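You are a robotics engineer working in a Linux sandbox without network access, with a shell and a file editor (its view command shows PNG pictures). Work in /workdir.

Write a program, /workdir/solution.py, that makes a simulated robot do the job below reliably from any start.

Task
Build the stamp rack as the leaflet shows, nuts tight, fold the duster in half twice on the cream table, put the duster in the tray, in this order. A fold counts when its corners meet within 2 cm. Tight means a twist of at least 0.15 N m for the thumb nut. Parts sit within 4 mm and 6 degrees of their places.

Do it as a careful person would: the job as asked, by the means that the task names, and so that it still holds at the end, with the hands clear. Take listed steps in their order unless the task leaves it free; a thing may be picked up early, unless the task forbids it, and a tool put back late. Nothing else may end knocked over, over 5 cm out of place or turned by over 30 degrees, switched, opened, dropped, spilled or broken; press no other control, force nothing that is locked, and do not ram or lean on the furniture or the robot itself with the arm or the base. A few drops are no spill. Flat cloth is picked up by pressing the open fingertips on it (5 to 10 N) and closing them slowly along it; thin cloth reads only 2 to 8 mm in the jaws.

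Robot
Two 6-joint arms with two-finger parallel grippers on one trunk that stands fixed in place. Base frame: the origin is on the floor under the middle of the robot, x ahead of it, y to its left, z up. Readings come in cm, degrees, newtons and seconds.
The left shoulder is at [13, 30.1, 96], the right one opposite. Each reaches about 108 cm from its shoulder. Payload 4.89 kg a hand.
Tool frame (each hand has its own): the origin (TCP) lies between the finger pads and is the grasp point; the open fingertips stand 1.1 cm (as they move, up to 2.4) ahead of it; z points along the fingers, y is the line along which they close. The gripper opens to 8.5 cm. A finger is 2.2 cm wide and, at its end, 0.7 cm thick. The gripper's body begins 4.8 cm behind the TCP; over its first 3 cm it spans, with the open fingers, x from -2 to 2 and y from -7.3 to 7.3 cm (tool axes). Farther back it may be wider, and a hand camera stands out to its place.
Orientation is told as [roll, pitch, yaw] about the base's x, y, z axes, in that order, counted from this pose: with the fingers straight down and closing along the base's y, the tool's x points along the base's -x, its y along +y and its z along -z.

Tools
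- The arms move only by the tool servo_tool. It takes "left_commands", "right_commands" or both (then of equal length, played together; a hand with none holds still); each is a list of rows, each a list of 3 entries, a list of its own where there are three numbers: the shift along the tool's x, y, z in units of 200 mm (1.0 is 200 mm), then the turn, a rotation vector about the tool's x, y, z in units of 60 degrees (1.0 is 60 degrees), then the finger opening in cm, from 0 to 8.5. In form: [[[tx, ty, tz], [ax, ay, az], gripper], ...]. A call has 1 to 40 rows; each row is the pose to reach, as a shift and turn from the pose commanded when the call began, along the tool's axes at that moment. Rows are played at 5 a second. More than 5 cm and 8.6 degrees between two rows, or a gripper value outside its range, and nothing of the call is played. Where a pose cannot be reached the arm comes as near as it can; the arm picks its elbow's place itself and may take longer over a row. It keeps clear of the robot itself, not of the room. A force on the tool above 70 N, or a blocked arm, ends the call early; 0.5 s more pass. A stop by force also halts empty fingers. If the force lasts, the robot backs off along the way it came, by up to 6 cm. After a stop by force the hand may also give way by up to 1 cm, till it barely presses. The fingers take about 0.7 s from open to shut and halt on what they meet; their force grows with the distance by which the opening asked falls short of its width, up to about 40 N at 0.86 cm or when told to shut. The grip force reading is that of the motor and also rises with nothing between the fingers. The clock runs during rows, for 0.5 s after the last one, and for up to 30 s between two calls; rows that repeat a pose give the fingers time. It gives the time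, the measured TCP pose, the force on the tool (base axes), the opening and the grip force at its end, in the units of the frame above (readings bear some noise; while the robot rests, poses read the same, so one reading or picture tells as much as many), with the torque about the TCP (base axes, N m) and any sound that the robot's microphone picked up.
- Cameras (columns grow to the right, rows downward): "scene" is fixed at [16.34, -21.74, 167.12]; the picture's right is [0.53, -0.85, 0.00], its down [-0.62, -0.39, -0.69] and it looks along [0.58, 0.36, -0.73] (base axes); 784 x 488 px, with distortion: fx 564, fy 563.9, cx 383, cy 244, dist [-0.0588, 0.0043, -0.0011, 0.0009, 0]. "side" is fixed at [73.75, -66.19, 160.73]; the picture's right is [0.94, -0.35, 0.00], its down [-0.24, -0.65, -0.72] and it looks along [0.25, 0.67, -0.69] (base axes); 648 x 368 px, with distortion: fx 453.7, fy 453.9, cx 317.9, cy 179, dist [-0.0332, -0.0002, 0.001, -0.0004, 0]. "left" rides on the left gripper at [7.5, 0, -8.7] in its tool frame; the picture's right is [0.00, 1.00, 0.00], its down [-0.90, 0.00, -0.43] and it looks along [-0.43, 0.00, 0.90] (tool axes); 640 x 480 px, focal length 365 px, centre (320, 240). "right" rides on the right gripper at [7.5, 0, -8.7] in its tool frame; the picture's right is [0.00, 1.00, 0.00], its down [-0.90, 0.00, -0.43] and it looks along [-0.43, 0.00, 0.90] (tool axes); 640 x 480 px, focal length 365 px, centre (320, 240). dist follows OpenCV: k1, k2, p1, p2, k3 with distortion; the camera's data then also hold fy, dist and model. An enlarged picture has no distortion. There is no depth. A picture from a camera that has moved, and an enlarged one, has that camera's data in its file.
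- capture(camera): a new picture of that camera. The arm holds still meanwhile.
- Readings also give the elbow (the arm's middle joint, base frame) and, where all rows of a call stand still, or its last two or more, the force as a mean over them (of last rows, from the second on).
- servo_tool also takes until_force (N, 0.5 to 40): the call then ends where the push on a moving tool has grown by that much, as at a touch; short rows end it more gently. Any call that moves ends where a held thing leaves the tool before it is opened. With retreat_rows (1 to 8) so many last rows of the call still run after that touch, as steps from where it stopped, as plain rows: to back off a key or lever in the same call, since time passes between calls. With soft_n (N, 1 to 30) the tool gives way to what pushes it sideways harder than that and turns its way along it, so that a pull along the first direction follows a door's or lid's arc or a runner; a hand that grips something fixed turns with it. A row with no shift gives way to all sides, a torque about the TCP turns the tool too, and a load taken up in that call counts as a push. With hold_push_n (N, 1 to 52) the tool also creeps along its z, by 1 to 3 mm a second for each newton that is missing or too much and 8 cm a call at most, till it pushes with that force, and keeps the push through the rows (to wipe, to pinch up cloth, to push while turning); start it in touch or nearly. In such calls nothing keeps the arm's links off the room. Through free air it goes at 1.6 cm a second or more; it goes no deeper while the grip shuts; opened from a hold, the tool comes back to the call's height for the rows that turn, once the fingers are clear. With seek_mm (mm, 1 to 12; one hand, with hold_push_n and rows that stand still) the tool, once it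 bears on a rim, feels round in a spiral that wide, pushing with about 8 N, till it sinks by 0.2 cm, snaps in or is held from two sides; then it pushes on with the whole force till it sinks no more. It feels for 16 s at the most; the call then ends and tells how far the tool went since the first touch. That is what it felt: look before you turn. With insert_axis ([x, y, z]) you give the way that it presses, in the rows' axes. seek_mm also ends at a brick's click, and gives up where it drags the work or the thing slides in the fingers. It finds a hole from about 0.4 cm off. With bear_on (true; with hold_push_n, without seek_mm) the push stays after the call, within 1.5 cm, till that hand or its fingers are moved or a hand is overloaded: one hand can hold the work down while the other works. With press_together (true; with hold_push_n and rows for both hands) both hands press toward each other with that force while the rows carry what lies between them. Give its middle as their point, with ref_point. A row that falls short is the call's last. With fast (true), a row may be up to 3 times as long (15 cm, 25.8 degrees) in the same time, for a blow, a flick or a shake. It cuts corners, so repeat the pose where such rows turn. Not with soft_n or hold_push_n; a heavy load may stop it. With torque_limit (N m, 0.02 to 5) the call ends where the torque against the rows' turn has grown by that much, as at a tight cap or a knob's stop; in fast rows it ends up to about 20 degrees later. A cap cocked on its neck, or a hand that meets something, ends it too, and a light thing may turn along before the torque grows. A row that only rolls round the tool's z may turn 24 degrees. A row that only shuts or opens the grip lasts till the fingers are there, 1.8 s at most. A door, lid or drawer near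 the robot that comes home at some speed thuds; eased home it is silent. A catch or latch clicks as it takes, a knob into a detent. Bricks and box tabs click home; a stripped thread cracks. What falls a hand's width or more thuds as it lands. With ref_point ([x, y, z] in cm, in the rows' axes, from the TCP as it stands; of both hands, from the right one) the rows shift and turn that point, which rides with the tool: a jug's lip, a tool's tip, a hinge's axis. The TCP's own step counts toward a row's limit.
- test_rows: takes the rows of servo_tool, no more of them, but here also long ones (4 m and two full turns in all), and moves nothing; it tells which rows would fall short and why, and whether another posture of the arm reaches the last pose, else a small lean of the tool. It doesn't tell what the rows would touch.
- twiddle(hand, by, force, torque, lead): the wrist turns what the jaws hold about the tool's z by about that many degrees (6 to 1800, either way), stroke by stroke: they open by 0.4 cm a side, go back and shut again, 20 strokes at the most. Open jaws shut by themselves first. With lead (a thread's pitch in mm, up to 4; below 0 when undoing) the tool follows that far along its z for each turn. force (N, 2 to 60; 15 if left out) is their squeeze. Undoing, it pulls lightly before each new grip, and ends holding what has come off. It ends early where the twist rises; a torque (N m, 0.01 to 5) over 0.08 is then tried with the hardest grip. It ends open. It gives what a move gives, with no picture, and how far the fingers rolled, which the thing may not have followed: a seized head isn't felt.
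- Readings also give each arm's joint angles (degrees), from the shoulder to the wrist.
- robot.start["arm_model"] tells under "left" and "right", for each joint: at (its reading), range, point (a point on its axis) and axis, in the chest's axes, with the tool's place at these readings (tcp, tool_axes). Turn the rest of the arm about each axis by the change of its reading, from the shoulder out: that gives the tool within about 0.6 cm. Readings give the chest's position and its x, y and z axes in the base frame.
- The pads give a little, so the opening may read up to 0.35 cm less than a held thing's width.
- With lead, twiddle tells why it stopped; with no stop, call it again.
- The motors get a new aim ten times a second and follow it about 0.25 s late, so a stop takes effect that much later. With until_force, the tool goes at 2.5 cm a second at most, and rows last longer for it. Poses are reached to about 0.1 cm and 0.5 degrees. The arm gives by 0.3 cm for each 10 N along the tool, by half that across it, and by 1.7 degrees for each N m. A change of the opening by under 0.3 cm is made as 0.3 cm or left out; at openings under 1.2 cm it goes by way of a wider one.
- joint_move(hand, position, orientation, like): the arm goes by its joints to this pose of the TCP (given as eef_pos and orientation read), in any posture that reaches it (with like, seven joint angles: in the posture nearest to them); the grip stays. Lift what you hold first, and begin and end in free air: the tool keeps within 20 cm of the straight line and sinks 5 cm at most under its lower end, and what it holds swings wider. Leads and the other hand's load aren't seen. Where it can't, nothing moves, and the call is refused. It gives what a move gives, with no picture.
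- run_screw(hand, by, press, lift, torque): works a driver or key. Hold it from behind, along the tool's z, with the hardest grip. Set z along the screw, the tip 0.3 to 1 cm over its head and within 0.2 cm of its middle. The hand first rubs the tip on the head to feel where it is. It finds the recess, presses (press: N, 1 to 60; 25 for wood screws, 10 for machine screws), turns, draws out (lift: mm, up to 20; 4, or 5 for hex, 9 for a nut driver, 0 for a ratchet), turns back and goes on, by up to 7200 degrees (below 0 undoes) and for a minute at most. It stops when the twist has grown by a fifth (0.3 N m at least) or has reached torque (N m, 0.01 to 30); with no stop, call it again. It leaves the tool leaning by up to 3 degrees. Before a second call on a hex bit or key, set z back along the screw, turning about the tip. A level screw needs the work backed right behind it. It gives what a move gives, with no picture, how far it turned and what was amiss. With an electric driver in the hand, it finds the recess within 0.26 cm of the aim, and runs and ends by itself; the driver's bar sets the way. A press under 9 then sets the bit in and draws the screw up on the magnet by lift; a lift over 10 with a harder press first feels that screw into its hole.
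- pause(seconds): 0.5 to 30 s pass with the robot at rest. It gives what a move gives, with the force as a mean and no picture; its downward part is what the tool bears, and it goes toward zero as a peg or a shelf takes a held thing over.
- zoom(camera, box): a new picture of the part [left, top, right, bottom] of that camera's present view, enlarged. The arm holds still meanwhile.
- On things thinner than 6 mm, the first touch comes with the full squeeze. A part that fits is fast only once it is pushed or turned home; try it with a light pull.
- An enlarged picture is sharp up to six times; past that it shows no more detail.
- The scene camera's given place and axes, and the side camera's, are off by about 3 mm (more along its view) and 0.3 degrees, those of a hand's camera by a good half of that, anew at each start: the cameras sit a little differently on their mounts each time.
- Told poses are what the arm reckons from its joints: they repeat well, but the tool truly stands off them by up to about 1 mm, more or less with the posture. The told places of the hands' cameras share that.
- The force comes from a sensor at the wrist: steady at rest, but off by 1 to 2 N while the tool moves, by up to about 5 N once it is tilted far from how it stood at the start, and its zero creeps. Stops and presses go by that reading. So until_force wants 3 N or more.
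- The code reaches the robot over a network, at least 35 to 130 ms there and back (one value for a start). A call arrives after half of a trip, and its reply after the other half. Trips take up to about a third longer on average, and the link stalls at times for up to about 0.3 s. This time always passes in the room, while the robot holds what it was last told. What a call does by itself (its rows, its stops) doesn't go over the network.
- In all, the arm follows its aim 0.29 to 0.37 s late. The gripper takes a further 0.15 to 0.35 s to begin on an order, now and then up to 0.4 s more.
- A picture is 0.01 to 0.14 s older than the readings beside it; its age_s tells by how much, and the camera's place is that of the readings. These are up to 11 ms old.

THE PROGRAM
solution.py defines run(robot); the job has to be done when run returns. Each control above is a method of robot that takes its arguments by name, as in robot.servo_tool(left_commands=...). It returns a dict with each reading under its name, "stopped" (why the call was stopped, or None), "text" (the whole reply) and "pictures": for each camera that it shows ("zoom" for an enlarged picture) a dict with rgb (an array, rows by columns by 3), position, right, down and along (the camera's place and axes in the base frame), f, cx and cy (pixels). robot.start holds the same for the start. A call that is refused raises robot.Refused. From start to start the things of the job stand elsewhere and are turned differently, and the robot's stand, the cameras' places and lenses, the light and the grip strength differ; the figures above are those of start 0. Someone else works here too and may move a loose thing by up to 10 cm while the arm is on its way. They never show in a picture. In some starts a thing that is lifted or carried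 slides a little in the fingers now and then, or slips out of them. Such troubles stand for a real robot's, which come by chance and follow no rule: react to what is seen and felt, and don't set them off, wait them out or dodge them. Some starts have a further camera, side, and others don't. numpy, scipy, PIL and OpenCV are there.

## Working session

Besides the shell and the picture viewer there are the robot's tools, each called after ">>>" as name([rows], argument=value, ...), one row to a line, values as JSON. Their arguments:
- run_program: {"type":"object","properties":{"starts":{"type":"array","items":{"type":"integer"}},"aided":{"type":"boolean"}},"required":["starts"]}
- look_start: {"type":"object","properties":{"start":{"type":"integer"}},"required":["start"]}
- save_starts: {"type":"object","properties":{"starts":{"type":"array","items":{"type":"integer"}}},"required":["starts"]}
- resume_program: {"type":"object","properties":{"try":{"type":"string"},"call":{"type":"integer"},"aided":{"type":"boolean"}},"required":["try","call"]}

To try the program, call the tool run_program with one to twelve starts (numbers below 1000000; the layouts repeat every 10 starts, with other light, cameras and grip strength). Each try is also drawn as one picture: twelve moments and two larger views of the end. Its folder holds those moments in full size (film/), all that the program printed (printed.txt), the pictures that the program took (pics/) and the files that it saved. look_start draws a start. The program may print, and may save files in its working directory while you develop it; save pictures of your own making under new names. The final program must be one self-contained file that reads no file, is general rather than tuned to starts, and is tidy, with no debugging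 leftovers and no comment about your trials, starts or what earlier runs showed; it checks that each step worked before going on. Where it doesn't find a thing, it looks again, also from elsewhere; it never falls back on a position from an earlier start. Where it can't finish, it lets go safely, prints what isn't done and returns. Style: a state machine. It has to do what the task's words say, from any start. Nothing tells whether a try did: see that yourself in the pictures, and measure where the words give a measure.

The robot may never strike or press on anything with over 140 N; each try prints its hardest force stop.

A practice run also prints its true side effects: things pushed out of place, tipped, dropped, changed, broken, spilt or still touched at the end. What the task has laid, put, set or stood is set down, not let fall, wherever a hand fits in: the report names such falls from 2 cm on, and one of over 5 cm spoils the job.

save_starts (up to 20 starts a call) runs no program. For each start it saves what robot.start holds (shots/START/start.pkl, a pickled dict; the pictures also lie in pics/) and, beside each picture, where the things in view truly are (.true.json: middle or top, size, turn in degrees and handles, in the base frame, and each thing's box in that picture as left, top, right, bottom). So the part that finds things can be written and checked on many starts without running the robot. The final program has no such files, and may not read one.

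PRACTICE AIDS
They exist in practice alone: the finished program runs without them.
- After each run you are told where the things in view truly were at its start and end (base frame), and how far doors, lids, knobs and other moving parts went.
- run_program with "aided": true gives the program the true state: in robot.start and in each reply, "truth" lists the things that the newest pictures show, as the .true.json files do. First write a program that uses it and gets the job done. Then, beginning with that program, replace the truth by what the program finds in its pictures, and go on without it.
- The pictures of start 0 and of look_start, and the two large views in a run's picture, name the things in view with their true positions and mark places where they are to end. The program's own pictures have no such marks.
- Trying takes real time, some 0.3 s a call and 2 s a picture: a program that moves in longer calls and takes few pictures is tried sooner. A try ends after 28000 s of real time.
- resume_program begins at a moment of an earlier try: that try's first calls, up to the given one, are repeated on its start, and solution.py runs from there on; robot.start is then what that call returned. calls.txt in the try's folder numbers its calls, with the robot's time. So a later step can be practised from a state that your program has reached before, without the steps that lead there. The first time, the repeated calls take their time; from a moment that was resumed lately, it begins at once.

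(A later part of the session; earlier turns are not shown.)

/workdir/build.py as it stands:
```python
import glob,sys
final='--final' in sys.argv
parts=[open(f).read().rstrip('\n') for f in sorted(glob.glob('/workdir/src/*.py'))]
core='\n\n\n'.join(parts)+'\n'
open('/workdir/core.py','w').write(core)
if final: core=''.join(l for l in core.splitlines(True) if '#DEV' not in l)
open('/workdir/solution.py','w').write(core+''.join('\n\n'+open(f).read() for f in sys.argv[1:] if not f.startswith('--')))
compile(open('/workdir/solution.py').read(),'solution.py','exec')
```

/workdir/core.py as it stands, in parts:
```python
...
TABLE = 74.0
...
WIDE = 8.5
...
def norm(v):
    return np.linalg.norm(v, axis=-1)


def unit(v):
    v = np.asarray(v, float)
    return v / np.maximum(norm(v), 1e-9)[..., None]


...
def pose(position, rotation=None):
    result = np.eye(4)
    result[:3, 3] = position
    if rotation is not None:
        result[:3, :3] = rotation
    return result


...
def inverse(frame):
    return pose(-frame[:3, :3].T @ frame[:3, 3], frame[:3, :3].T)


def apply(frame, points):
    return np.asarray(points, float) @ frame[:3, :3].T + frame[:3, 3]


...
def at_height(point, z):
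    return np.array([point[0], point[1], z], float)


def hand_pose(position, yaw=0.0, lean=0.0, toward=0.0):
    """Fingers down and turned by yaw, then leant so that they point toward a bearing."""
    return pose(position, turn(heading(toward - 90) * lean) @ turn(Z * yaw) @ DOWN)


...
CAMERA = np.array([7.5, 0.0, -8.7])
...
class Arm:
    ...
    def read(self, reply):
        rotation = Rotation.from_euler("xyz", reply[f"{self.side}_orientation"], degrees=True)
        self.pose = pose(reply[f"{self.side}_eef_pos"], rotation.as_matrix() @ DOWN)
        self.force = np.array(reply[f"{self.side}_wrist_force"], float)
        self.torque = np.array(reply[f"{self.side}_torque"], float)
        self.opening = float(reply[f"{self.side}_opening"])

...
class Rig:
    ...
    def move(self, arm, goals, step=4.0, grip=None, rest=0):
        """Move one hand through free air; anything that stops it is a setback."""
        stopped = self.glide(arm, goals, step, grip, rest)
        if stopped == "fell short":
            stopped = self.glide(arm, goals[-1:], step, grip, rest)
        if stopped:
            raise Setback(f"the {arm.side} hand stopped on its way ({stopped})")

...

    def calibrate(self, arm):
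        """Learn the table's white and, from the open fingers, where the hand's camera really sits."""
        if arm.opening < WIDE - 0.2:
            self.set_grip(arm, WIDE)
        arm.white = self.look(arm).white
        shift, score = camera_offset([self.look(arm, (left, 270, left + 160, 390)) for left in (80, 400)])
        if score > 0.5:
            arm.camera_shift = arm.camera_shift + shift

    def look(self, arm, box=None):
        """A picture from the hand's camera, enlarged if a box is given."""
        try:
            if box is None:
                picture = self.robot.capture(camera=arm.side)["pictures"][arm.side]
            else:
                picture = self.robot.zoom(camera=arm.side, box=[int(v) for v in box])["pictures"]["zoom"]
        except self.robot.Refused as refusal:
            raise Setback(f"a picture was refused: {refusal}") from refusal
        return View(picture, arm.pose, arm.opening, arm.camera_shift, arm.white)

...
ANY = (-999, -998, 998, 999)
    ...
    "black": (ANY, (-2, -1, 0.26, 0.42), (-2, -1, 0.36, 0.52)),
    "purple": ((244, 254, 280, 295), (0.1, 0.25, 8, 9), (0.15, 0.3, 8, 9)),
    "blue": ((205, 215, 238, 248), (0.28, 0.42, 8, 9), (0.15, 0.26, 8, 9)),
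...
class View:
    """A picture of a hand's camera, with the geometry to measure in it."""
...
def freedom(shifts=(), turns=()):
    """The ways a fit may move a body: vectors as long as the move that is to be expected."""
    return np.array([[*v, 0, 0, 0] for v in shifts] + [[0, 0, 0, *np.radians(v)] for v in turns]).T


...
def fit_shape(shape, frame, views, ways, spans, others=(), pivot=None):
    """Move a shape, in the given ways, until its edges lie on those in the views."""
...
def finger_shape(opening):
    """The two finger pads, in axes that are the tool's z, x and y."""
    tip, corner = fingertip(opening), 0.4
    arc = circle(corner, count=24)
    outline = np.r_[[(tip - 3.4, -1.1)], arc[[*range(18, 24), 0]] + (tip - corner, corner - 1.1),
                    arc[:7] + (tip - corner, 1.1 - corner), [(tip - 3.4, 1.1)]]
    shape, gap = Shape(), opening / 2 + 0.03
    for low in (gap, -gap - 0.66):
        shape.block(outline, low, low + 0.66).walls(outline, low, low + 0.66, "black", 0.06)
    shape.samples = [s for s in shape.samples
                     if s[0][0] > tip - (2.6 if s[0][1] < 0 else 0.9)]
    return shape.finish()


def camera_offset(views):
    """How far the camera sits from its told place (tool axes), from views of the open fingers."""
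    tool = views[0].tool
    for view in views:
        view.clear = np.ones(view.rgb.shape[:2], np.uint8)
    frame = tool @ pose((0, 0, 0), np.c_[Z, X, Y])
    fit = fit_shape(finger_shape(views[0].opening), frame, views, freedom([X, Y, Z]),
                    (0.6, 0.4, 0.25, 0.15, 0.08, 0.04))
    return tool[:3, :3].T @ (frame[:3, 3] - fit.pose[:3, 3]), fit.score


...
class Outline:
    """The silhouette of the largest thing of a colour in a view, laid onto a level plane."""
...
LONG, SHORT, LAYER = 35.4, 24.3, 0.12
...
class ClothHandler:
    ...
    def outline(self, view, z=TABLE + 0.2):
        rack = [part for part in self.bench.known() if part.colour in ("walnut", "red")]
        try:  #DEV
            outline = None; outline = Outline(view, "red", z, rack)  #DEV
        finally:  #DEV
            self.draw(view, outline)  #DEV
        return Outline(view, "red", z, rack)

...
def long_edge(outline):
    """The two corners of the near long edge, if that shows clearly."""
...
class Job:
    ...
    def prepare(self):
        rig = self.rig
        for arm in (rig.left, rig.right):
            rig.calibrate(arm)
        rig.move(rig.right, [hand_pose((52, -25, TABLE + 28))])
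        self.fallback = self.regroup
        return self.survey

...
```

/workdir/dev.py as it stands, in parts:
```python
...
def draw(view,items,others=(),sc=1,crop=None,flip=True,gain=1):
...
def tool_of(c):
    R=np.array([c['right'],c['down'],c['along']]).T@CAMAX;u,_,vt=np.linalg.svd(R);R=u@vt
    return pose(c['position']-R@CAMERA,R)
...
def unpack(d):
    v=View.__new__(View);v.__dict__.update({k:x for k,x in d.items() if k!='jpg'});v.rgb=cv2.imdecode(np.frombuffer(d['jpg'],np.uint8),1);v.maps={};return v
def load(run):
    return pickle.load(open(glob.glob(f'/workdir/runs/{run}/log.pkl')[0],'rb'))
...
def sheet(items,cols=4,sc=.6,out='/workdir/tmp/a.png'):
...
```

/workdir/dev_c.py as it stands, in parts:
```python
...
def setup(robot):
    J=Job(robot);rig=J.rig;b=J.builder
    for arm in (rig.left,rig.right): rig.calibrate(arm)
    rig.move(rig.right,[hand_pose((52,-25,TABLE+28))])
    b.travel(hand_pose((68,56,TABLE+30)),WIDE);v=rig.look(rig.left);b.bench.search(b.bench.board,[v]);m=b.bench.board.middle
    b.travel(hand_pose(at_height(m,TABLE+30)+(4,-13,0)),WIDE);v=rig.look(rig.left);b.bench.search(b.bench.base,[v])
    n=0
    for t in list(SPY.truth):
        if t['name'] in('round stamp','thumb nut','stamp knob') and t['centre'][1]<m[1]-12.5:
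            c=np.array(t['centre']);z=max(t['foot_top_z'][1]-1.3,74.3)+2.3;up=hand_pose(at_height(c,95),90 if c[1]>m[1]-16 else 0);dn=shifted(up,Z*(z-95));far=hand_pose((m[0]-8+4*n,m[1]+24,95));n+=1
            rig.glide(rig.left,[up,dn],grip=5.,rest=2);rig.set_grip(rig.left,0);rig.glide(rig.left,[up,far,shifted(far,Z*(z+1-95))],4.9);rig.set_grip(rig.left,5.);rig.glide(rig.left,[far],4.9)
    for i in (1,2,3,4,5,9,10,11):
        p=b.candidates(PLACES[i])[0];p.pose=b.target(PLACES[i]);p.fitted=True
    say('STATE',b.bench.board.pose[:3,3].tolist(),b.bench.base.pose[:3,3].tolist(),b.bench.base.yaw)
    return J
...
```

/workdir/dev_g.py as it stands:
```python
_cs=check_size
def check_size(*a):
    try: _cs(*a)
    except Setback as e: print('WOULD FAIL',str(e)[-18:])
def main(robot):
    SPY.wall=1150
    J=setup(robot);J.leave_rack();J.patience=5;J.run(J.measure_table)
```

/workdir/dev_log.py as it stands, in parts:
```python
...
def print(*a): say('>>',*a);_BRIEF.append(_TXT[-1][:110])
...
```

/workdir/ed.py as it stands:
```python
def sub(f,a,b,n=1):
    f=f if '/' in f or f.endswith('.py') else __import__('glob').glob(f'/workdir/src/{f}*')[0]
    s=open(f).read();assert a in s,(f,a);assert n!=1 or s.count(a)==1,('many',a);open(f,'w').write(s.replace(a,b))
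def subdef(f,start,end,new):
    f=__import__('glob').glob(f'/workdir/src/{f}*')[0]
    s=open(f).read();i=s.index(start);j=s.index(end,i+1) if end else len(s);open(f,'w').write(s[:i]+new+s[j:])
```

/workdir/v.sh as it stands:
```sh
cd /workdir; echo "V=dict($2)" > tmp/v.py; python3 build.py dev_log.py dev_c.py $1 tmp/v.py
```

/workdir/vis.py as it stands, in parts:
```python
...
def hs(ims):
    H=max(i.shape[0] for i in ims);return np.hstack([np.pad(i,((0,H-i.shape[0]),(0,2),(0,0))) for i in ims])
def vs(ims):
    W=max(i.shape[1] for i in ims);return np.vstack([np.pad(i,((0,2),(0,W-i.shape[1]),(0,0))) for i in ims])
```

```bash
cd /workdir; export PYTHONPATH=$PYTHONPATH:/workdir; python3 -c "
from dev import *
sheet([('040_start123',[23,41,44,45,22,25])],4,.6)
L=load('040_start123');v=unpack(L[23]['views'][0]);print(apply(inverse(v.tool),v.eye)-CAMERA)
"; sed -n 128,330p src/70_rack.py; for s in 0 1 2 3 4 5 6 7 8 9; do grep -h -E "hover (post|bar|pad)" runs/040_start12$s/log.txt | head -4 | sed 's/.*err \(\[[^]]*\]\).*/\1/' | tr '\n' ' '; echo; done
```

```text
[ 0.16 -0.23 -0.42]
    def sight(self, part, point, radius, ways=freedom([X, Y])):
        """Refine a standing part's pose from an enlarged view round one of its points. Returns the shift."""
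        view = self.rig.look_at(self.arm, [apply(part.pose, point)], radius)
        if self.load:
            self.load.pose = self.load_pose
        fit = fit_shape(part.shape, part.pose, [view], ways, (0.6,) + FINE, self.bench.known(part), point)
        shift = apply(fit.pose, point) - apply(part.pose, point)
        self.note("sight", part, f"{fit.score:.2f}/{fit.seen}", shift)  #DEV
        if fit.score < 0.25 or norm(shift) > 1.0:
            self.show("lost", [view], part)  #DEV
            raise Setback(f"the {part.name} is not where it should be")
        part.pose = fit.pose
        self.show("sight", [view], part)  #DEV
        return shift

    def height_over(self, target):
        return self.load_pose[2, 3] - target[2, 3]

    def hold_at(self, frame, point=(0.0, 0.0, 0.0), tries=4):
        """Bring the load to a pose, with one of its points right on its place."""
        goal = self.hand_for(frame)
        if not self.arm.reaches(goal, -0.4):
            raise Setback(f"the arm cannot bring the {self.load.name} to its place in this grip")
        self.rig.move(self.arm, [goal], step=1.0, rest=1)
        self.rig.settle(self.arm, goal, apply(self.hold, point), tries=tries)
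        self.check_hold()

    def peck(self, target, entry, depth, force):
        """Lower the load onto a stud or peg, trying round about until it sinks by the given depth."""
        for offset in PECKS:
            self.hold_at(shifted(target, offset + Z * (entry + 0.4)))
            self.lower(entry + 0.7 + 0.05 * force, force)
            self.note("peck", self.load, offset, f"{self.height_over(target):.2f}/{entry:.2f}", self.load_pose[:2, 3] - target[:2, 3])  #DEV
            if self.height_over(target) < entry - depth:
                return
            self.rise(0.4)
        raise Setback(f"the {self.load.name} does not go on")

    def corner_first(self, target, entry):
        """Put a block into its hollow: one corner dips in and finds the hollow's corner, the rest follows."""
        half = self.load.shape.hull.max(0)[:2]
        for attempt, corner in enumerate(LOW_CORNERS):
            pivot, out = np.array([*(half * corner), 0]), np.array([*corner, 0]) * (0.2 + 0.08 * attempt)
            tilt = np.degrees([-corner[1] * 0.085 / half[1], corner[0] * 0.085 / half[0], 0])

            def at(shift, height, share):
                return target @ pose(pivot + shift + Z * height, turn(tilt * share)) @ pose(-pivot)

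            self.hold_at(at(-out, entry + 0.5, 1), pivot, tries=2)
            self.lower(1.3, 3.5)
            rim = apply(inverse(target) @ self.load_pose, pivot)[2]
            self.rig.glide(self.arm, [self.hand_for(at(0.9 * out, rim - 0.12, 1))], step=0.09)
            way = [at(0.9 * out, rim - 0.25, 0.5), at(0.8 * out, rim - 0.3, 0), at(0.8 * out, -0.6, 0)]
            self.rig.glide(self.arm, [self.hand_for(frame) for frame in way], step=0.18, until_force=9)
            self.check_hold()
            self.note("corner", self.load, f"rim {rim - entry:.2f} h {self.height_over(target):.2f}", self.arm.force, angle_between(self.load_pose[:3, 2], Z))  #DEV
            if self.height_over(target) < entry - 0.25:
                self.rig.glide(self.arm, [self.hand_for(pose(self.load_pose[:3, 3], target[:3, :3]))], step=0.2)
                self.lower(self.height_over(target) + 0.7, 8)
                if self.height_over(target) < 0.3:
                    return
            self.rise(entry + 0.8 - self.height_over(target))
        raise Setback(f"the {self.load.name} does not go into the base")

    def fit_pad(self, place, target):
        base = self.bench.base
        relative = inverse(base.pose) @ target
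        self.sight(base, Z * BASE_TOP, 9.0, SLIDING)
        self.corner_first(base.pose @ relative, place.entry)

    def fit_post(self, place, target):
        shift = self.sight(self.bench.base, at_height(place.frame[:3, 3], BASE_TOP), 4.0)
        self.corner_first(shifted(target, shift), place.entry)

    def fit_bar(self, place, target):
        studs, hand = [], self.arm.aim
        for y in (-SOCKET_Y, SOCKET_Y):
            post = self.nearest_fitted("post", target @ pose(Y * y))
            beside = apply(post.pose, Z * STUD_TOP) - 4.0 * hand[:3, 0] - 4.5 * target[:3, 0]
            self.travel(pose(at_height(beside, hand[2, 3]), hand[:3, :3]))
            self.sight(post, Z * POST_TOP, 2.2)
            studs.append(apply(post.pose, Z * STUD_TOP))
        self.note("studs", self.load, norm(studs[1] - studs[0]))  #DEV
        target = level(at_height(np.mean(studs, 0), target[2, 3]), bearing(studs[1] - studs[0]) - 90)
        self.travel(shifted(self.hand_for(target), Z * (place.entry + 1.6)))
        self.watch_hold()
        self.peck(target, place.entry, 0.9, 4.5)
        self.lower(self.height_over(target) + 0.6, 7)

    def fit_nut(self, place, target):
        bar, hole = self.nearest_fitted("bar", target), at_height(place.frame[:3, 3], BAR_THICK)
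        self.sight(bar, hole, 2.8)
        target = pose(at_height(apply(bar.pose, hole), target[2, 3]), target[:3, :3])
        self.hold_at(shifted(target, 0.7 * self.arm.aim[:3, 1] + Z * (place.entry + 0.5)), tries=0)
        if not self.lower(1.5, 4):
            raise Setback("the nut did not meet the stud")
        stud = self.height_over(target)
        self.rise(0.4)
        self.peck(target, stud, 0.14, 4)
        turned = self.screw_down()
        if turned < 0.4 * 360 * place.entry / THREAD_PITCH:
            self.unscrew(turned + 200)
            raise Setback("the nut binds before it is down")

    def regrip_nut(self, roll, lead_in=1):
        """Let go of the nut, turn the wrist to an angle and grip the nut again."""
        angle = self.arm.posture(self.arm.pose).roll - roll
        self.rig.roll(self.arm, angle, self.grasp.width + 1.0, lead_in=lead_in, end_grip=0)
        self.check_hold()

    def screw_down(self):
        """Turn the nut stroke by stroke until it bears on the bar, then tighten it. Returns the angle turned."""
        arm, turned = self.arm, 0.0
        for _ in range(14):
            roll = arm.posture(arm.pose).roll
            stroke = roll + ROLL_LIMIT
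            stopped = self.rig.roll(arm, stroke, 0, THREAD_PITCH * stroke / 360, torque_limit=0.1)
            self.check_hold()
            turned += roll - arm.posture(arm.pose).roll
            self.note("stroke", self.load, round(turned), arm.position, arm.force, arm.torque[2], bool(stopped))  #DEV
            if not stopped:
                self.regrip_nut(ROLL_LIMIT)
                continue
            if arm.posture(arm.pose).roll < 60 - ROLL_LIMIT:
                self.regrip_nut(0, lead_in=3)
            stopped = self.rig.roll(arm, 49, 0, step=1.4, lead_in=5, hold_push_n=12, torque_limit=TIGHT)
            self.check_hold()
            self.note("tight", self.load, round(turned), arm.position, arm.force, arm.torque[2], str(stopped)[:70])  #DEV
            if stopped and "torque" in stopped:
                return turned
        raise Setback("the nut does not take the thread")

    def unscrew(self, angle):
        stroke = 2 * ROLL_LIMIT
        for _ in range(math.ceil(angle / stroke)):
            self.regrip_nut(-ROLL_LIMIT, lead_in=3)
            self.rig.roll(self.arm, -stroke, 0, -THREAD_PITCH * stroke / 360)

    def fit_stamp(self, place, target):
        bar = self.nearest_fitted("bar", target)
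        self.sight(bar, at_height(place.frame[:3, 3], BAR_THICK), 4.0)
        target = pose(at_height(apply(bar.pose, place.frame[:3, 3]), target[2, 3]), target[:3, :3])
        front = -self.bench.base.pose[:3, 0]
        self.hold_at(shifted(target, 4.2 * front + Z * place.entry), Z * COLLAR_UNDER, tries=3)
        self.rig.glide(self.arm, [shifted(self.arm.aim, -4.2 * front)], step=0.4, until_force=4)
        self.check_hold()
        self.note("slid", self.load, self.load_pose[:3, 3] - target[:3, 3], self.arm.force)  #DEV
        if norm((self.load_pose[:3, 3] - target[:3, 3])[:2]) > 0.35:
            raise Setback(f"the {self.load.name} does not go into its slot")
        self.lower(place.entry + 0.2, 3.5)

    def fit_knob(self, place, target):
        stamp = self.nearest_fitted("stamp", target)
        self.sight(stamp, Z * COLLAR_TOP, 1.8)
        target = pose(at_height(apply(stamp.pose, Z * PEG_TOP), target[2, 3]), target[:3, :3])
        self.peck(target, place.entry, 0.4, 9)
        self.lower(1.5, 24, step=0.12)
        self.note("press", self.load, self.height_over(target), self.arm.force, "snap" in self.rig.heard)  #DEV
        self.rig.glide(self.arm, [self.arm.pose], step=0.3)

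    def press_knob(self, knob):
        """Push a knob that is on its peg home with the shut fingertips."""
        top = apply(knob.pose, 2 * knob.shape.middle)
        self.travel(hand_pose(top + Z * (fingertip(0) + 1.5)), 0)
        self.lower(4.0, 30, step=0.2)
        self.rise(4.0)

    def bring(self, place):
        """Fetch a part, put it in its place and let go. Returns the part."""
        plan = self.fetch(self.candidates(place), shifted(self.target(place), Z * place.drop))
        part, target, front = plan.part, shifted(plan.target, -Z * place.drop), -self.bench.base.pose[:3, 0]
        waiting = 5.5 * front + Z * (place.entry + 2.0) if place.kind == "stamp" else Z * (place.entry + 4.0)
        self.travel(shifted(self.hand_for(target), waiting))
        self.watch_hold()
        getattr(self, f"fit_{place.kind}")(place, target)
        self.release(gap=0.5, back=7.0 if place.kind == "post" else 5.0)
        part.pose = pose(at_height(part.pose[:3, 3], target[2, 3]), target[:3, :3])
        return part

    def fit(self, index):
        """Fill one of PLACES, or finish the part that was left there, and check that the part sits there."""
        place, part = PLACES[index], self.unfinished
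        self.unfinished, self.rig.heard = None, ""
        if part is None:
            part = self.bring(place)
        elif part.kind == "nut":
            plan = self.planner.mounting(part, part.pose, self.nearest_fitted("post", part.pose))
            if plan is None:
                raise Setback("the hand cannot get at the nut on its stud")
            self.seize(plan)
            self.screw_down()
            self.release(gap=0.5, back=5.0)
        if part.kind == "knob" and "snap" not in self.rig.heard:
            self.press_knob(part)
            self.rig.set_grip(self.arm, 4.0)
        view = self.rig.look_at(self.arm, part.cloud)
        fit = self.seen_at(part, part.pose, [view])
        self.show("fitted", [view], part)  #DEV
        part.pose = fit and fit.pose
        if not fit:
            raise Setback(f"the {part.name} does not show in its place")
        part.fitted = self.bench.base.fitted = True
        self.filled[index] = part
[-0.02 -0.06  0.03] [-0.09 -0.04  0.  ] [-0.08 -0.03  0.  ] [-0.  -0.1 -0. ] 
[ 0.   -0.04  0.03] [-0.11 -0.08  0.03] [-0.09 -0.03  0.  ] [-0.08 -0.02  0.  ] 
[ 0.04 -0.01  0.03] [-0.01 -0.03  0.  ] [-0.01 -0.03  0.  ] [-0.02 -0.07 -0.  ] 
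[0.16 0.17 0.03] [-0.31 -0.12  0.  ] [-0.27 -0.07  0.  ] [ 0.13 -0.18 -0.  ] 
[ 0.08 -0.02  0.03] [-0.02 -0.    0.03] [-0.02 -0.03  0.  ] [-0.03 -0.    0.  ] 
[0.   0.07 0.03] [0.02 0.1  0.  ] [0.01 0.12 0.  ] [-0.02  0.02 -0.  ] 
[-0.08 -0.05  0.03] [-0.02 -0.01  0.  ] [-0.03  0.02  0.  ] [ 0.   -0.03 -0.  ] 
[-0.02 -0.02  0.03] [0.   0.02 0.  ] [-0.01  0.02  0.  ] [-0.02 -0.02 -0.  ] 
[-0.05 -0.09  0.03] [-0.01 -0.02  0.  ] [-0.02 -0.04  0.  ] [ 0.   -0.05 -0.  ] 
[0.08 0.01 0.03] [ 0.09 -0.08  0.  ] [ 0.13 -0.11  0.  ] [ 0.09 -0.08 -0.  ] 
```

View /workdir/tmp/a.png

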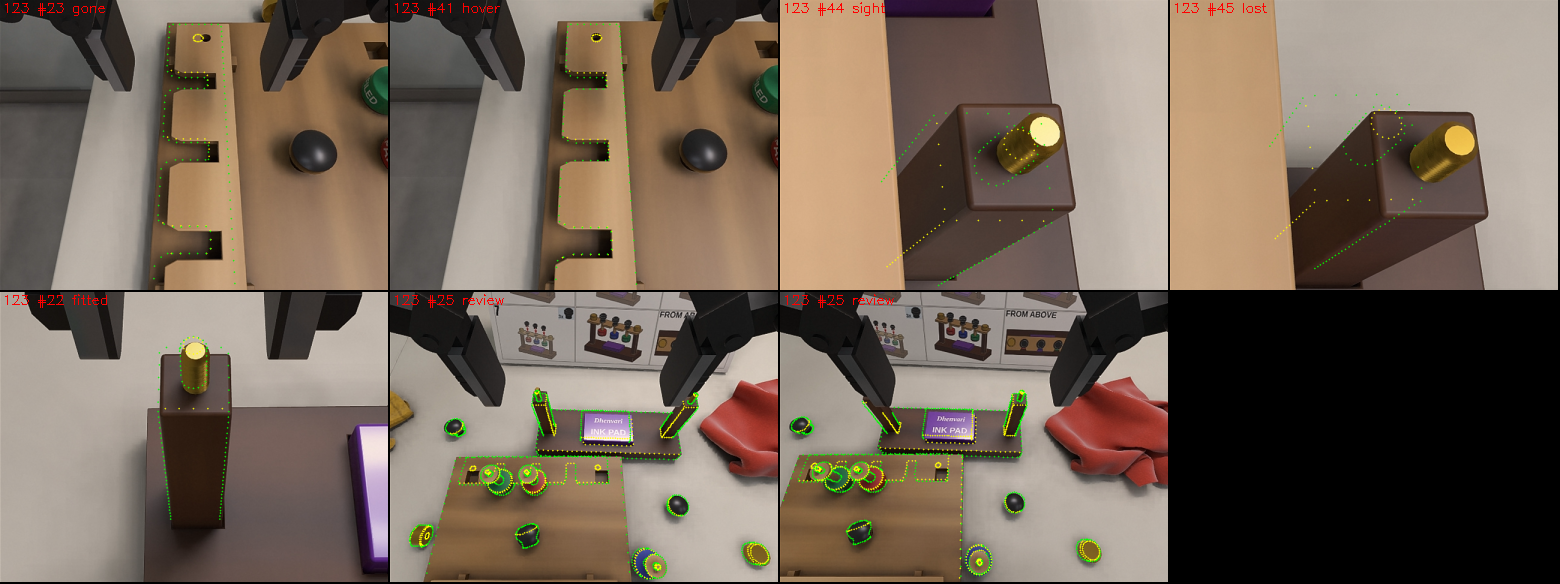

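```bash
cd /workdir; export PYTHONPATH=$PYTHONPATH:/workdir; ls runs/040_start123/pics | head -8; cat > tmp/cal.py <<'EOF'
from dev import *
import json,os
def pic(f):
    c=json.load(open(f[:-4]+'.json'));c['rgb']=cv2.imread(f)[...,::-1];return c
ims=[]
for r in sorted(glob.glob('runs/040_*'))+sorted(glob.glob('runs/039_*')):
    fs=sorted(glob.glob(r+'/pics/*zoom*.png'))[:2]
    if len(fs)<2: print(r,'none');continue
    l=pic(sorted(glob.glob(r+'/pics/*left*.png'))[0]);tool=tool_of(l)
    vs_=[View(pic(f),tool,8.53,np.zeros(3),None) for f in fs]
    sh,sc=camera_offset(vs_);print(r,sh,round(sc,2),l['f'])
    if r[-3:] in('123','122'):
        for v in vs_: ims.append(draw(v,[(finger_shape(8.53),tool@pose(-sh,np.c_[Z,X,Y]))],gain=1.6))
cv2.imwrite('tmp/a.png',vs([hs(ims[:2]),hs(ims[2:])]))
EOF
python3 tmp/cal.py
```

```text
000_left.json
000_left.png
000_right.json
000_right.png
000_scene.json
000_scene.png
000_side.json
000_side.png
runs/040_start120 [ 0.12 -0.15 -0.12] 0.96 365.0
runs/040_start121 [-0.08  0.08  0.14] 0.97 365.0
runs/040_start122 [-0.06 -0.06 -0.03] 0.96 365.0
runs/040_start123 [ 0.16 -0.24 -0.43] 0.57 365.0
runs/040_start124 [ 0.09  0.08 -0.42] 0.97 365.0
runs/040_start125 [ 0.07 -0.19 -0.3 ] 0.97 365.0
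runs/040_start126 [ 0.1  -0.03 -0.25] 0.95 365.0
runs/040_start127 [ 0.01 -0.15 -0.04] 0.97 365.0
runs/040_start128 [ 0.16  0.1  -0.31] 0.94 365.0
runs/040_start129 [-0.1  -0.1   0.21] 0.96 365.0
runs/039_start110 [-0.03  0.15  0.18] 0.97 365.0
runs/039_start111 [0.11 0.15 0.14] 0.95 365.0
runs/039_start112 [-0.03  0.06 -0.19] 0.96 365.0
runs/039_start113 [-0.12  0.16  0.01] 0.96 365.0
runs/039_start114 [ 0.21 -0.02 -0.36] 0.94 365.0
runs/039_start115 [-0.05 -0.    0.03] 0.97 365.0
runs/039_start116 [ 0.04 -0.06  0.07] 0.97 365.0
runs/039_start117 [-0.11 -0.08  0.09] 0.94 365.0
runs/039_start118 [-0.02 -0.01  0.1 ] 0.76 365.0
runs/039_start119 [ 0.01 -0.07  0.03] 0.69 365.0
```

View /workdir/tmp/a.png

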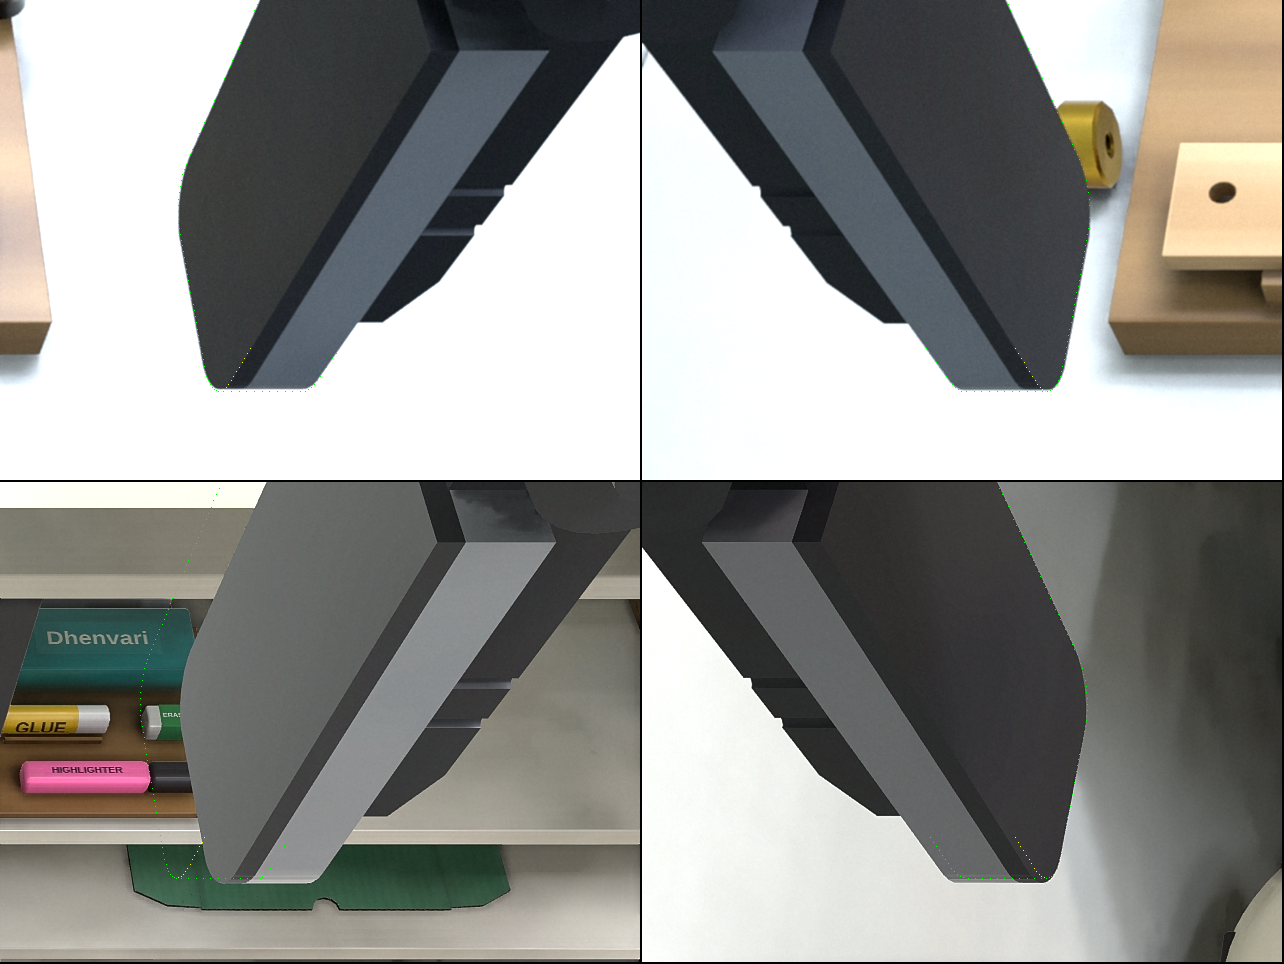

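```bash
cd /workdir; export PYTHONPATH=$PYTHONPATH:/workdir; cat > tmp/e42.py <<'EOF'
from ed import *
subdef('30','def camera_offset',None,'''def camera_offset(views):
    """How well views show the open fingers, and where on the hand (tool axes) the camera then sits."""
    tool, shape = views[0].tool, finger_shape(views[0].opening)
    for view in views:
        view.clear = np.ones(view.rgb.shape[:2], np.uint8)
    guesses = [tool @ pose(shift, np.c_[Z, X, Y]) for shift in itertools.product((0, -0.3, 0.3), repeat=3)]
    fit = max((fit_shape(shape, guess, views, freedom([X, Y, Z]), (0.3, 0.2, 0.13, 0.08, 0.04)) for guess in guesses),
              key=lambda fit: fit.score)
    return fit.score, tool[:3, :3].T @ (views[0].eye - fit.pose[:3, 3])
''')
subdef('20','    def calibrate','    def look(','''    def calibrate(self, arm):
        """Learn the table's white and, from the open fingers before a plain background, where the camera really sits."""
        found = []
        for y in (14, 28, 0, 21):
            self.move(arm, [hand_pose((66, arm.shoulder[1] + y, TABLE + 26))], grip=WIDE, rest=2)
            arm.white = self.look(arm).white
            found.append(camera_offset([self.look(arm, (left, 270, left + 160, 390)) for left in (80, 400)]))
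            if found[-1][0] > 0.9:
                break
        arm.camera_shift = max(found, key=lambda entry: entry[0])[1] - CAMERA

''')
sub('90','''        for arm in (rig.left, rig.right):
            rig.calibrate(arm)
        rig.move(rig.right, [hand_pose((52, -25, TABLE + 28))])
''','''        rig.calibrate(rig.right)
        rig.move(rig.right, [hand_pose((52, -25, TABLE + 28))])
        rig.calibrate(rig.left)
''')
sub('dev_c.py','''    for arm in (rig.left,rig.right): rig.calibrate(arm)
    rig.move(rig.right,[hand_pose((52,-25,TABLE+28))])
''','''    J.prepare()
''')
EOF
python3 tmp/e42.py; python3 build.py dev_log.py dev_c.py dev_g.py; sed -i 's/sh,sc=camera_offset(vs_);/t0=time.time();sc,sh=camera_offset(vs_);sh=sh-CAMERA;print(round(time.time()-t0,1),end=" ");/' tmp/cal.py; python3 tmp/cal.py; python3 -c "
import pickle,glob
for f in sorted(glob.glob('shots/*/start.pkl'))[:20]:
    s=pickle.load(open(f,'rb'));print(f,s['left_eef_pos'],s['right_eef_pos'],s['left_orientation'],s['right_orientation'])
"
```

```text
0.5 runs/040_start120 [ 0.12 -0.15 -0.12] 0.96 365.0
0.5 runs/040_start121 [-0.08  0.08  0.14] 0.97 365.0
0.5 runs/040_start122 [-0.06 -0.06 -0.03] 0.97 365.0
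0.5 runs/040_start123 [ 0.16 -0.24 -0.43] 0.57 365.0
0.5 runs/040_start124 [ 0.09  0.08 -0.42] 0.97 365.0
0.5 runs/040_start125 [ 0.07 -0.19 -0.3 ] 0.97 365.0
0.5 runs/040_start126 [ 0.1  -0.03 -0.25] 0.95 365.0
0.5 runs/040_start127 [ 0.01 -0.15 -0.04] 0.97 365.0
0.5 runs/040_start128 [ 0.16  0.1  -0.31] 0.94 365.0
0.5 runs/040_start129 [-0.1  -0.1   0.21] 0.96 365.0
0.5 runs/039_start110 [-0.03  0.15  0.18] 0.97 365.0
0.5 runs/039_start111 [0.11 0.15 0.14] 0.95 365.0
0.5 runs/039_start112 [-0.03  0.06 -0.19] 0.96 365.0
0.5 runs/039_start113 [-0.12  0.16  0.01] 0.96 365.0
0.5 runs/039_start114 [ 0.21 -0.02 -0.36] 0.94 365.0
0.5 runs/039_start115 [-0.05 -0.    0.03] 0.97 365.0
0.5 runs/039_start116 [ 0.04 -0.06  0.07] 0.97 365.0
0.5 runs/039_start117 [-0.11 -0.08  0.09] 0.94 365.0
0.4 runs/039_start118 [-0.02 -0.01  0.1 ] 0.76 365.0
0.4 runs/039_start119 [ 0.01 -0.07  0.03] 0.69 365.0
shots/0/start.pkl [53.3, 54.08, 99.84] [56.09, -0.34, 98.98] [0.0, 0.0, 0.0] [0.0, 0.0, 0.0]
shots/1/start.pkl [47.34, 45.57, 102.68] [55.99, -1.97, 98.2] [0.0, 0.0, 0.0] [0.0, 0.0, -0.1]
shots/10/start.pkl [44.1, 50.45, 101.32] [55.86, -4.9, 102.72] [0.0, 0.0, 0.1] [0.0, 0.0, 0.0]
shots/11/start.pkl [30.53, 72.3, 103.72] [61.97, -1.48, 100.42] [0.0, 0.0, 0.0] [0.0, 0.0, 0.0]
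shots/12/start.pkl [47.33, 48.63, 108.61] [47.38, 2.73, 100.85] [0.0, 0.0, 0.0] [0.0, 0.0, 0.0]
shots/13/start.pkl [55.59, 44.06, 107.8] [55.59, -7.43, 106.89] [0.0, 0.0, 0.0] [0.0, 0.0, 0.0]
shots/14/start.pkl [55.68, 55.03, 102.54] [56.06, 0.23, 101.8] [-0.1, 0.0, 0.0] [0.0, -0.1, 0.0]
shots/15/start.pkl [57.84, 47.5, 103.89] [55.26, -9.22, 99.51] [0.0, 0.0, 0.0] [0.0, 0.0, 0.0]
shots/16/start.pkl [41.75, 49.42, 104.8] [56.08, -0.14, 104.68] [0.0, 0.0, 0.0] [0.0, -0.1, 0.0]
shots/17/start.pkl [46.48, 47.12, 103.31] [55.8, 5.87, 105.91] [0.0, -0.2, 0.0] [0.0, -0.2, 0.1]
shots/18/start.pkl [41.46, 56.1, 102.84] [47.22, 4.17, 100.09] [0.0, 0.0, 0.0] [0.0, 0.0, 0.1]
shots/19/start.pkl [42.01, 49.28, 105.54] [47.34, 2.73, 108.17] [0.0, 0.0, 0.0] [0.0, 0.0, 0.0]
shots/2/start.pkl [39.33, 45.58, 100.79] [56.06, -0.71, 107.9] [-0.1, 0.1, -0.1] [0.0, -0.1, 0.0]
shots/3/start.pkl [58.79, 51.34, 106.05] [55.93, -2.82, 108.94] [0.1, -0.1, 0.0] [0.0, 0.0, 0.0]
shots/4/start.pkl [54.58, 40.73, 99.87] [55.95, -4.07, 100.01] [0.0, 0.0, 0.0] [0.0, -0.1, 0.0]
shots/5/start.pkl [43.22, 46.64, 103.88] [56.02, -2.34, 101.21] [0.1, 0.0, 0.0] [0.0, -0.1, 0.0]
shots/6/start.pkl [55.68, 55.88, 107.96] [64.36, -6.63, 98.36] [0.0, 0.0, 0.0] [0.0, 0.0, 0.0]
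shots/7/start.pkl [38.66, 46.45, 102.08] [46.95, 6.57, 98.32] [0.1, -0.1, 0.0] [-0.1, 0.1, 0.0]
shots/8/start.pkl [38.57, 51.91, 107.7] [56.01, 2.25, 106.81] [0.0, 0.0, 0.0] [0.0, -0.1, 0.0]
shots/9/start.pkl [41.68, 47.92, 107.61] [56.05, -1.08, 102.9] [-0.1, 0.0, 0.1] [0.0, 0.0, 0.0]
```

```bash
cd /workdir; export PYTHONPATH=$PYTHONPATH:/workdir; cat > tmp/e43.py <<'EOF'
from ed import *
sub('30','''    "purple": ((244''','''    "grey": (ANY, (-2, -1, 0.3, 0.45), (-2, -1, 0.7, 0.85)),
    "purple": ((244''')
sub('30','low + 0.66, "black", 0.06)','low + 0.66, "grey", 0.06)')
EOF
python3 tmp/e43.py; python3 build.py dev_log.py dev_c.py dev_g.py; python3 tmp/cal.py | cut -c10-60
cat > tmp/mid2.py <<'EOF'
from dev import *
def midline(outline,a,b,front):
    along, across = unit(b.point - a.point), outline.across(a, b)
    s, t = ((outline.points - a.point) @ np.c_[along, across]).T
    cols=np.arange(4,norm(b.point-a.point)-3.9,1.);m=[]
    for c in cols:
        tt=t[np.abs(s-c)<.15];n,f=tt.min(),tt.max()
        over=(a.point+c*along+n*across)[0]<front-.5
        m.append(f-SHORT/2 if over and f-n>21.9 else n+SHORT/2)
    return np.polynomial.Polynomial.fit(cols,m,2),along,across
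for r in sorted(glob.glob('runs/03[89]_*')+glob.glob('runs/040_*')):
    txt=open(r+'/log.txt').read().splitlines();L=None
    for k,l in enumerate(txt):
        if '] front ' in l: front=float(l.split()[-1])
        if '] #' in l: n=int(l.split('#')[1].split()[0])
        if '== fold_once' in l:
            L=L or load(r[5:]);e=L[n];o=Outline(unpack(e['views'][0]),'red',TABLE+.2);a,b=long_edge(o);c=np.array(e['truth']['own_corners'])
            P,along,across=midline(o,a,b,front);out=[]
            for s in (1.8,norm(b.point-a.point)-1.8):
                p=a.point+s*along+P(s)*across
                i,j=sorted(np.argsort(norm(c[:,:2]-p[:2]))[:2],key=lambda k:c[k,0]);d=at_height(c[j]-c[i],0);x=(p-c[i])@unit(d)
                out.append(f'near {x:4.1f} far {norm(d)-x:4.1f} z {c[i,2]-74.1:4.1f},{c[j,2]-74.1:3.1f}')
            print(r[5:],*out,sep=' | ')
EOF
python3 tmp/mid2.py
```

```text
040_start120 [ 0.12 -0.15 -0.12] 0.96 365.0
040_start121 [-0.07  0.08  0.15] 0.97 365.0
040_start122 [-0.06 -0.06 -0.03] 0.96 365.0
040_start123 [-0.17 -0.07 -0.02] 0.79 365.0
040_start124 [ 0.09  0.08 -0.42] 0.96 365.0
040_start125 [ 0.07 -0.19 -0.3 ] 0.95 365.0
040_start126 [ 0.1  -0.03 -0.25] 0.96 365.0
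040_start127 [ 0.01 -0.15 -0.04] 0.97 365.0
040_start128 [ 0.16  0.1  -0.31] 0.91 365.0
040_start129 [-0.09 -0.1   0.21] 0.92 365.0
039_start110 [-0.03  0.15  0.18] 0.95 365.0
039_start111 [0.11 0.15 0.14] 0.93 365.0
039_start112 [-0.03  0.07 -0.19] 0.94 365.0
039_start113 [-0.12  0.16  0.01] 0.91 365.0
039_start114 [ 0.21 -0.02 -0.36] 0.94 365.0
039_start115 [-0.05 -0.    0.03] 0.97 365.0
039_start116 [ 0.04 -0.06  0.07] 0.95 365.0
039_start117 [-0.11 -0.08  0.09] 0.94 365.0
039_start118 [-0.02 -0.01  0.1 ] 0.74 365.0
039_start119 [ 0.01 -0.07  0.04] 0.67 365.0
038_start100 | near 12.4 far 11.7 z  0.3,0.8 | near 12.2 far 11.7 z  0.2,1.1
038_start101 | near 12.4 far 12.0 z  0.0,0.3 | near 12.5 far 11.5 z -0.1,1.5
038_start102 | near 12.1 far 12.1 z  0.0,0.2 | near 12.4 far 12.4 z  0.0,0.0
038_start103 | near 12.3 far 11.7 z  0.0,0.6 | near 12.3 far 12.4 z  0.1,0.0
038_start104 | near 12.0 far  5.2 z  0.3,1.5 | near 11.6 far 12.7 z -1.3,0.5
038_start105 | near 11.7 far 12.8 z -0.2,0.0 | near 12.3 far 12.2 z  0.0,0.0
038_start106 | near 12.4 far 10.3 z  0.5,1.8 | near 12.4 far 11.8 z  0.2,1.2
038_start107 | near 11.8 far 10.2 z  0.5,2.0 | near 12.1 far 12.4 z  1.1,0.0
038_start108 | near 12.3 far 11.5 z  0.0,0.3 | near 12.3 far 12.6 z  0.0,0.0
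038_start109 | near 11.6 far 11.4 z  0.0,1.1 | near 11.8 far 12.7 z  0.8,0.0
039_start110 | near 12.3 far 12.2 z  0.5,0.9 | near 11.9 far 11.9 z  0.0,1.0
039_start112 | near 12.2 far 12.1 z  0.4,0.0 | near 12.3 far 12.4 z  0.1,0.0
039_start113 | near 12.2 far 12.2 z  0.0,0.3 | near 12.1 far 12.7 z  0.2,0.0
039_start114 | near 12.1 far 11.7 z  0.0,0.2 | near 12.3 far 12.3 z  0.0,0.8
039_start115 | near 12.2 far 12.2 z -0.1,0.1 | near 12.2 far 12.0 z  0.0,1.2
039_start116 | near 12.0 far 12.0 z  0.0,0.2 | near 12.0 far 12.7 z  0.5,0.0
039_start117 | near 11.8 far 10.8 z  0.8,1.9 | near 12.0 far 12.6 z -0.8,0.0
039_start118 | near 12.2 far  9.4 z  0.1,1.7 | near 12.5 far 12.4 z  0.1,0.0
039_start119 | near 12.2 far 11.9 z  0.0,1.3 | near 12.4 far 12.4 z  0.0,0.0
040_start120 | near 12.1 far 11.9 z  1.0,1.2 | near 11.5 far 12.2 z  0.0,1.1
040_start120 | near 11.9 far 12.6 z  0.0,0.0 | near 11.9 far 11.9 z  0.0,1.8
040_start121 | near 12.1 far 12.1 z  1.2,0.5 | near 11.5 far 11.9 z -0.7,1.1
040_start122 | near 12.2 far 12.3 z  0.0,0.0 | near 12.5 far 11.5 z  0.0,1.1
040_start124 | near 12.4 far 12.0 z  0.0,0.4 | near 11.0 far 11.6 z -2.7,1.1
040_start124 | near 12.7 far  7.8 z  0.3,1.6 | near 12.2 far 12.0 z -1.0,0.7
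040_start125 | near 12.5 far 11.3 z  0.0,0.8 | near 12.2 far 11.8 z -0.2,1.1
040_start126 | near 11.9 far 12.3 z  0.0,0.7 | near 12.0 far 12.3 z  0.5,0.5
040_start127 | near 12.2 far 12.2 z -0.8,0.0 | near 11.1 far 11.9 z -2.6,0.0
040_start128 | near 12.5 far 11.8 z  0.0,0.1 | near 12.2 far 12.6 z -0.1,0.0
040_start129 | near 12.1 far 12.2 z  0.0,0.0 | near 12.5 far 12.1 z  0.0,0.0
```

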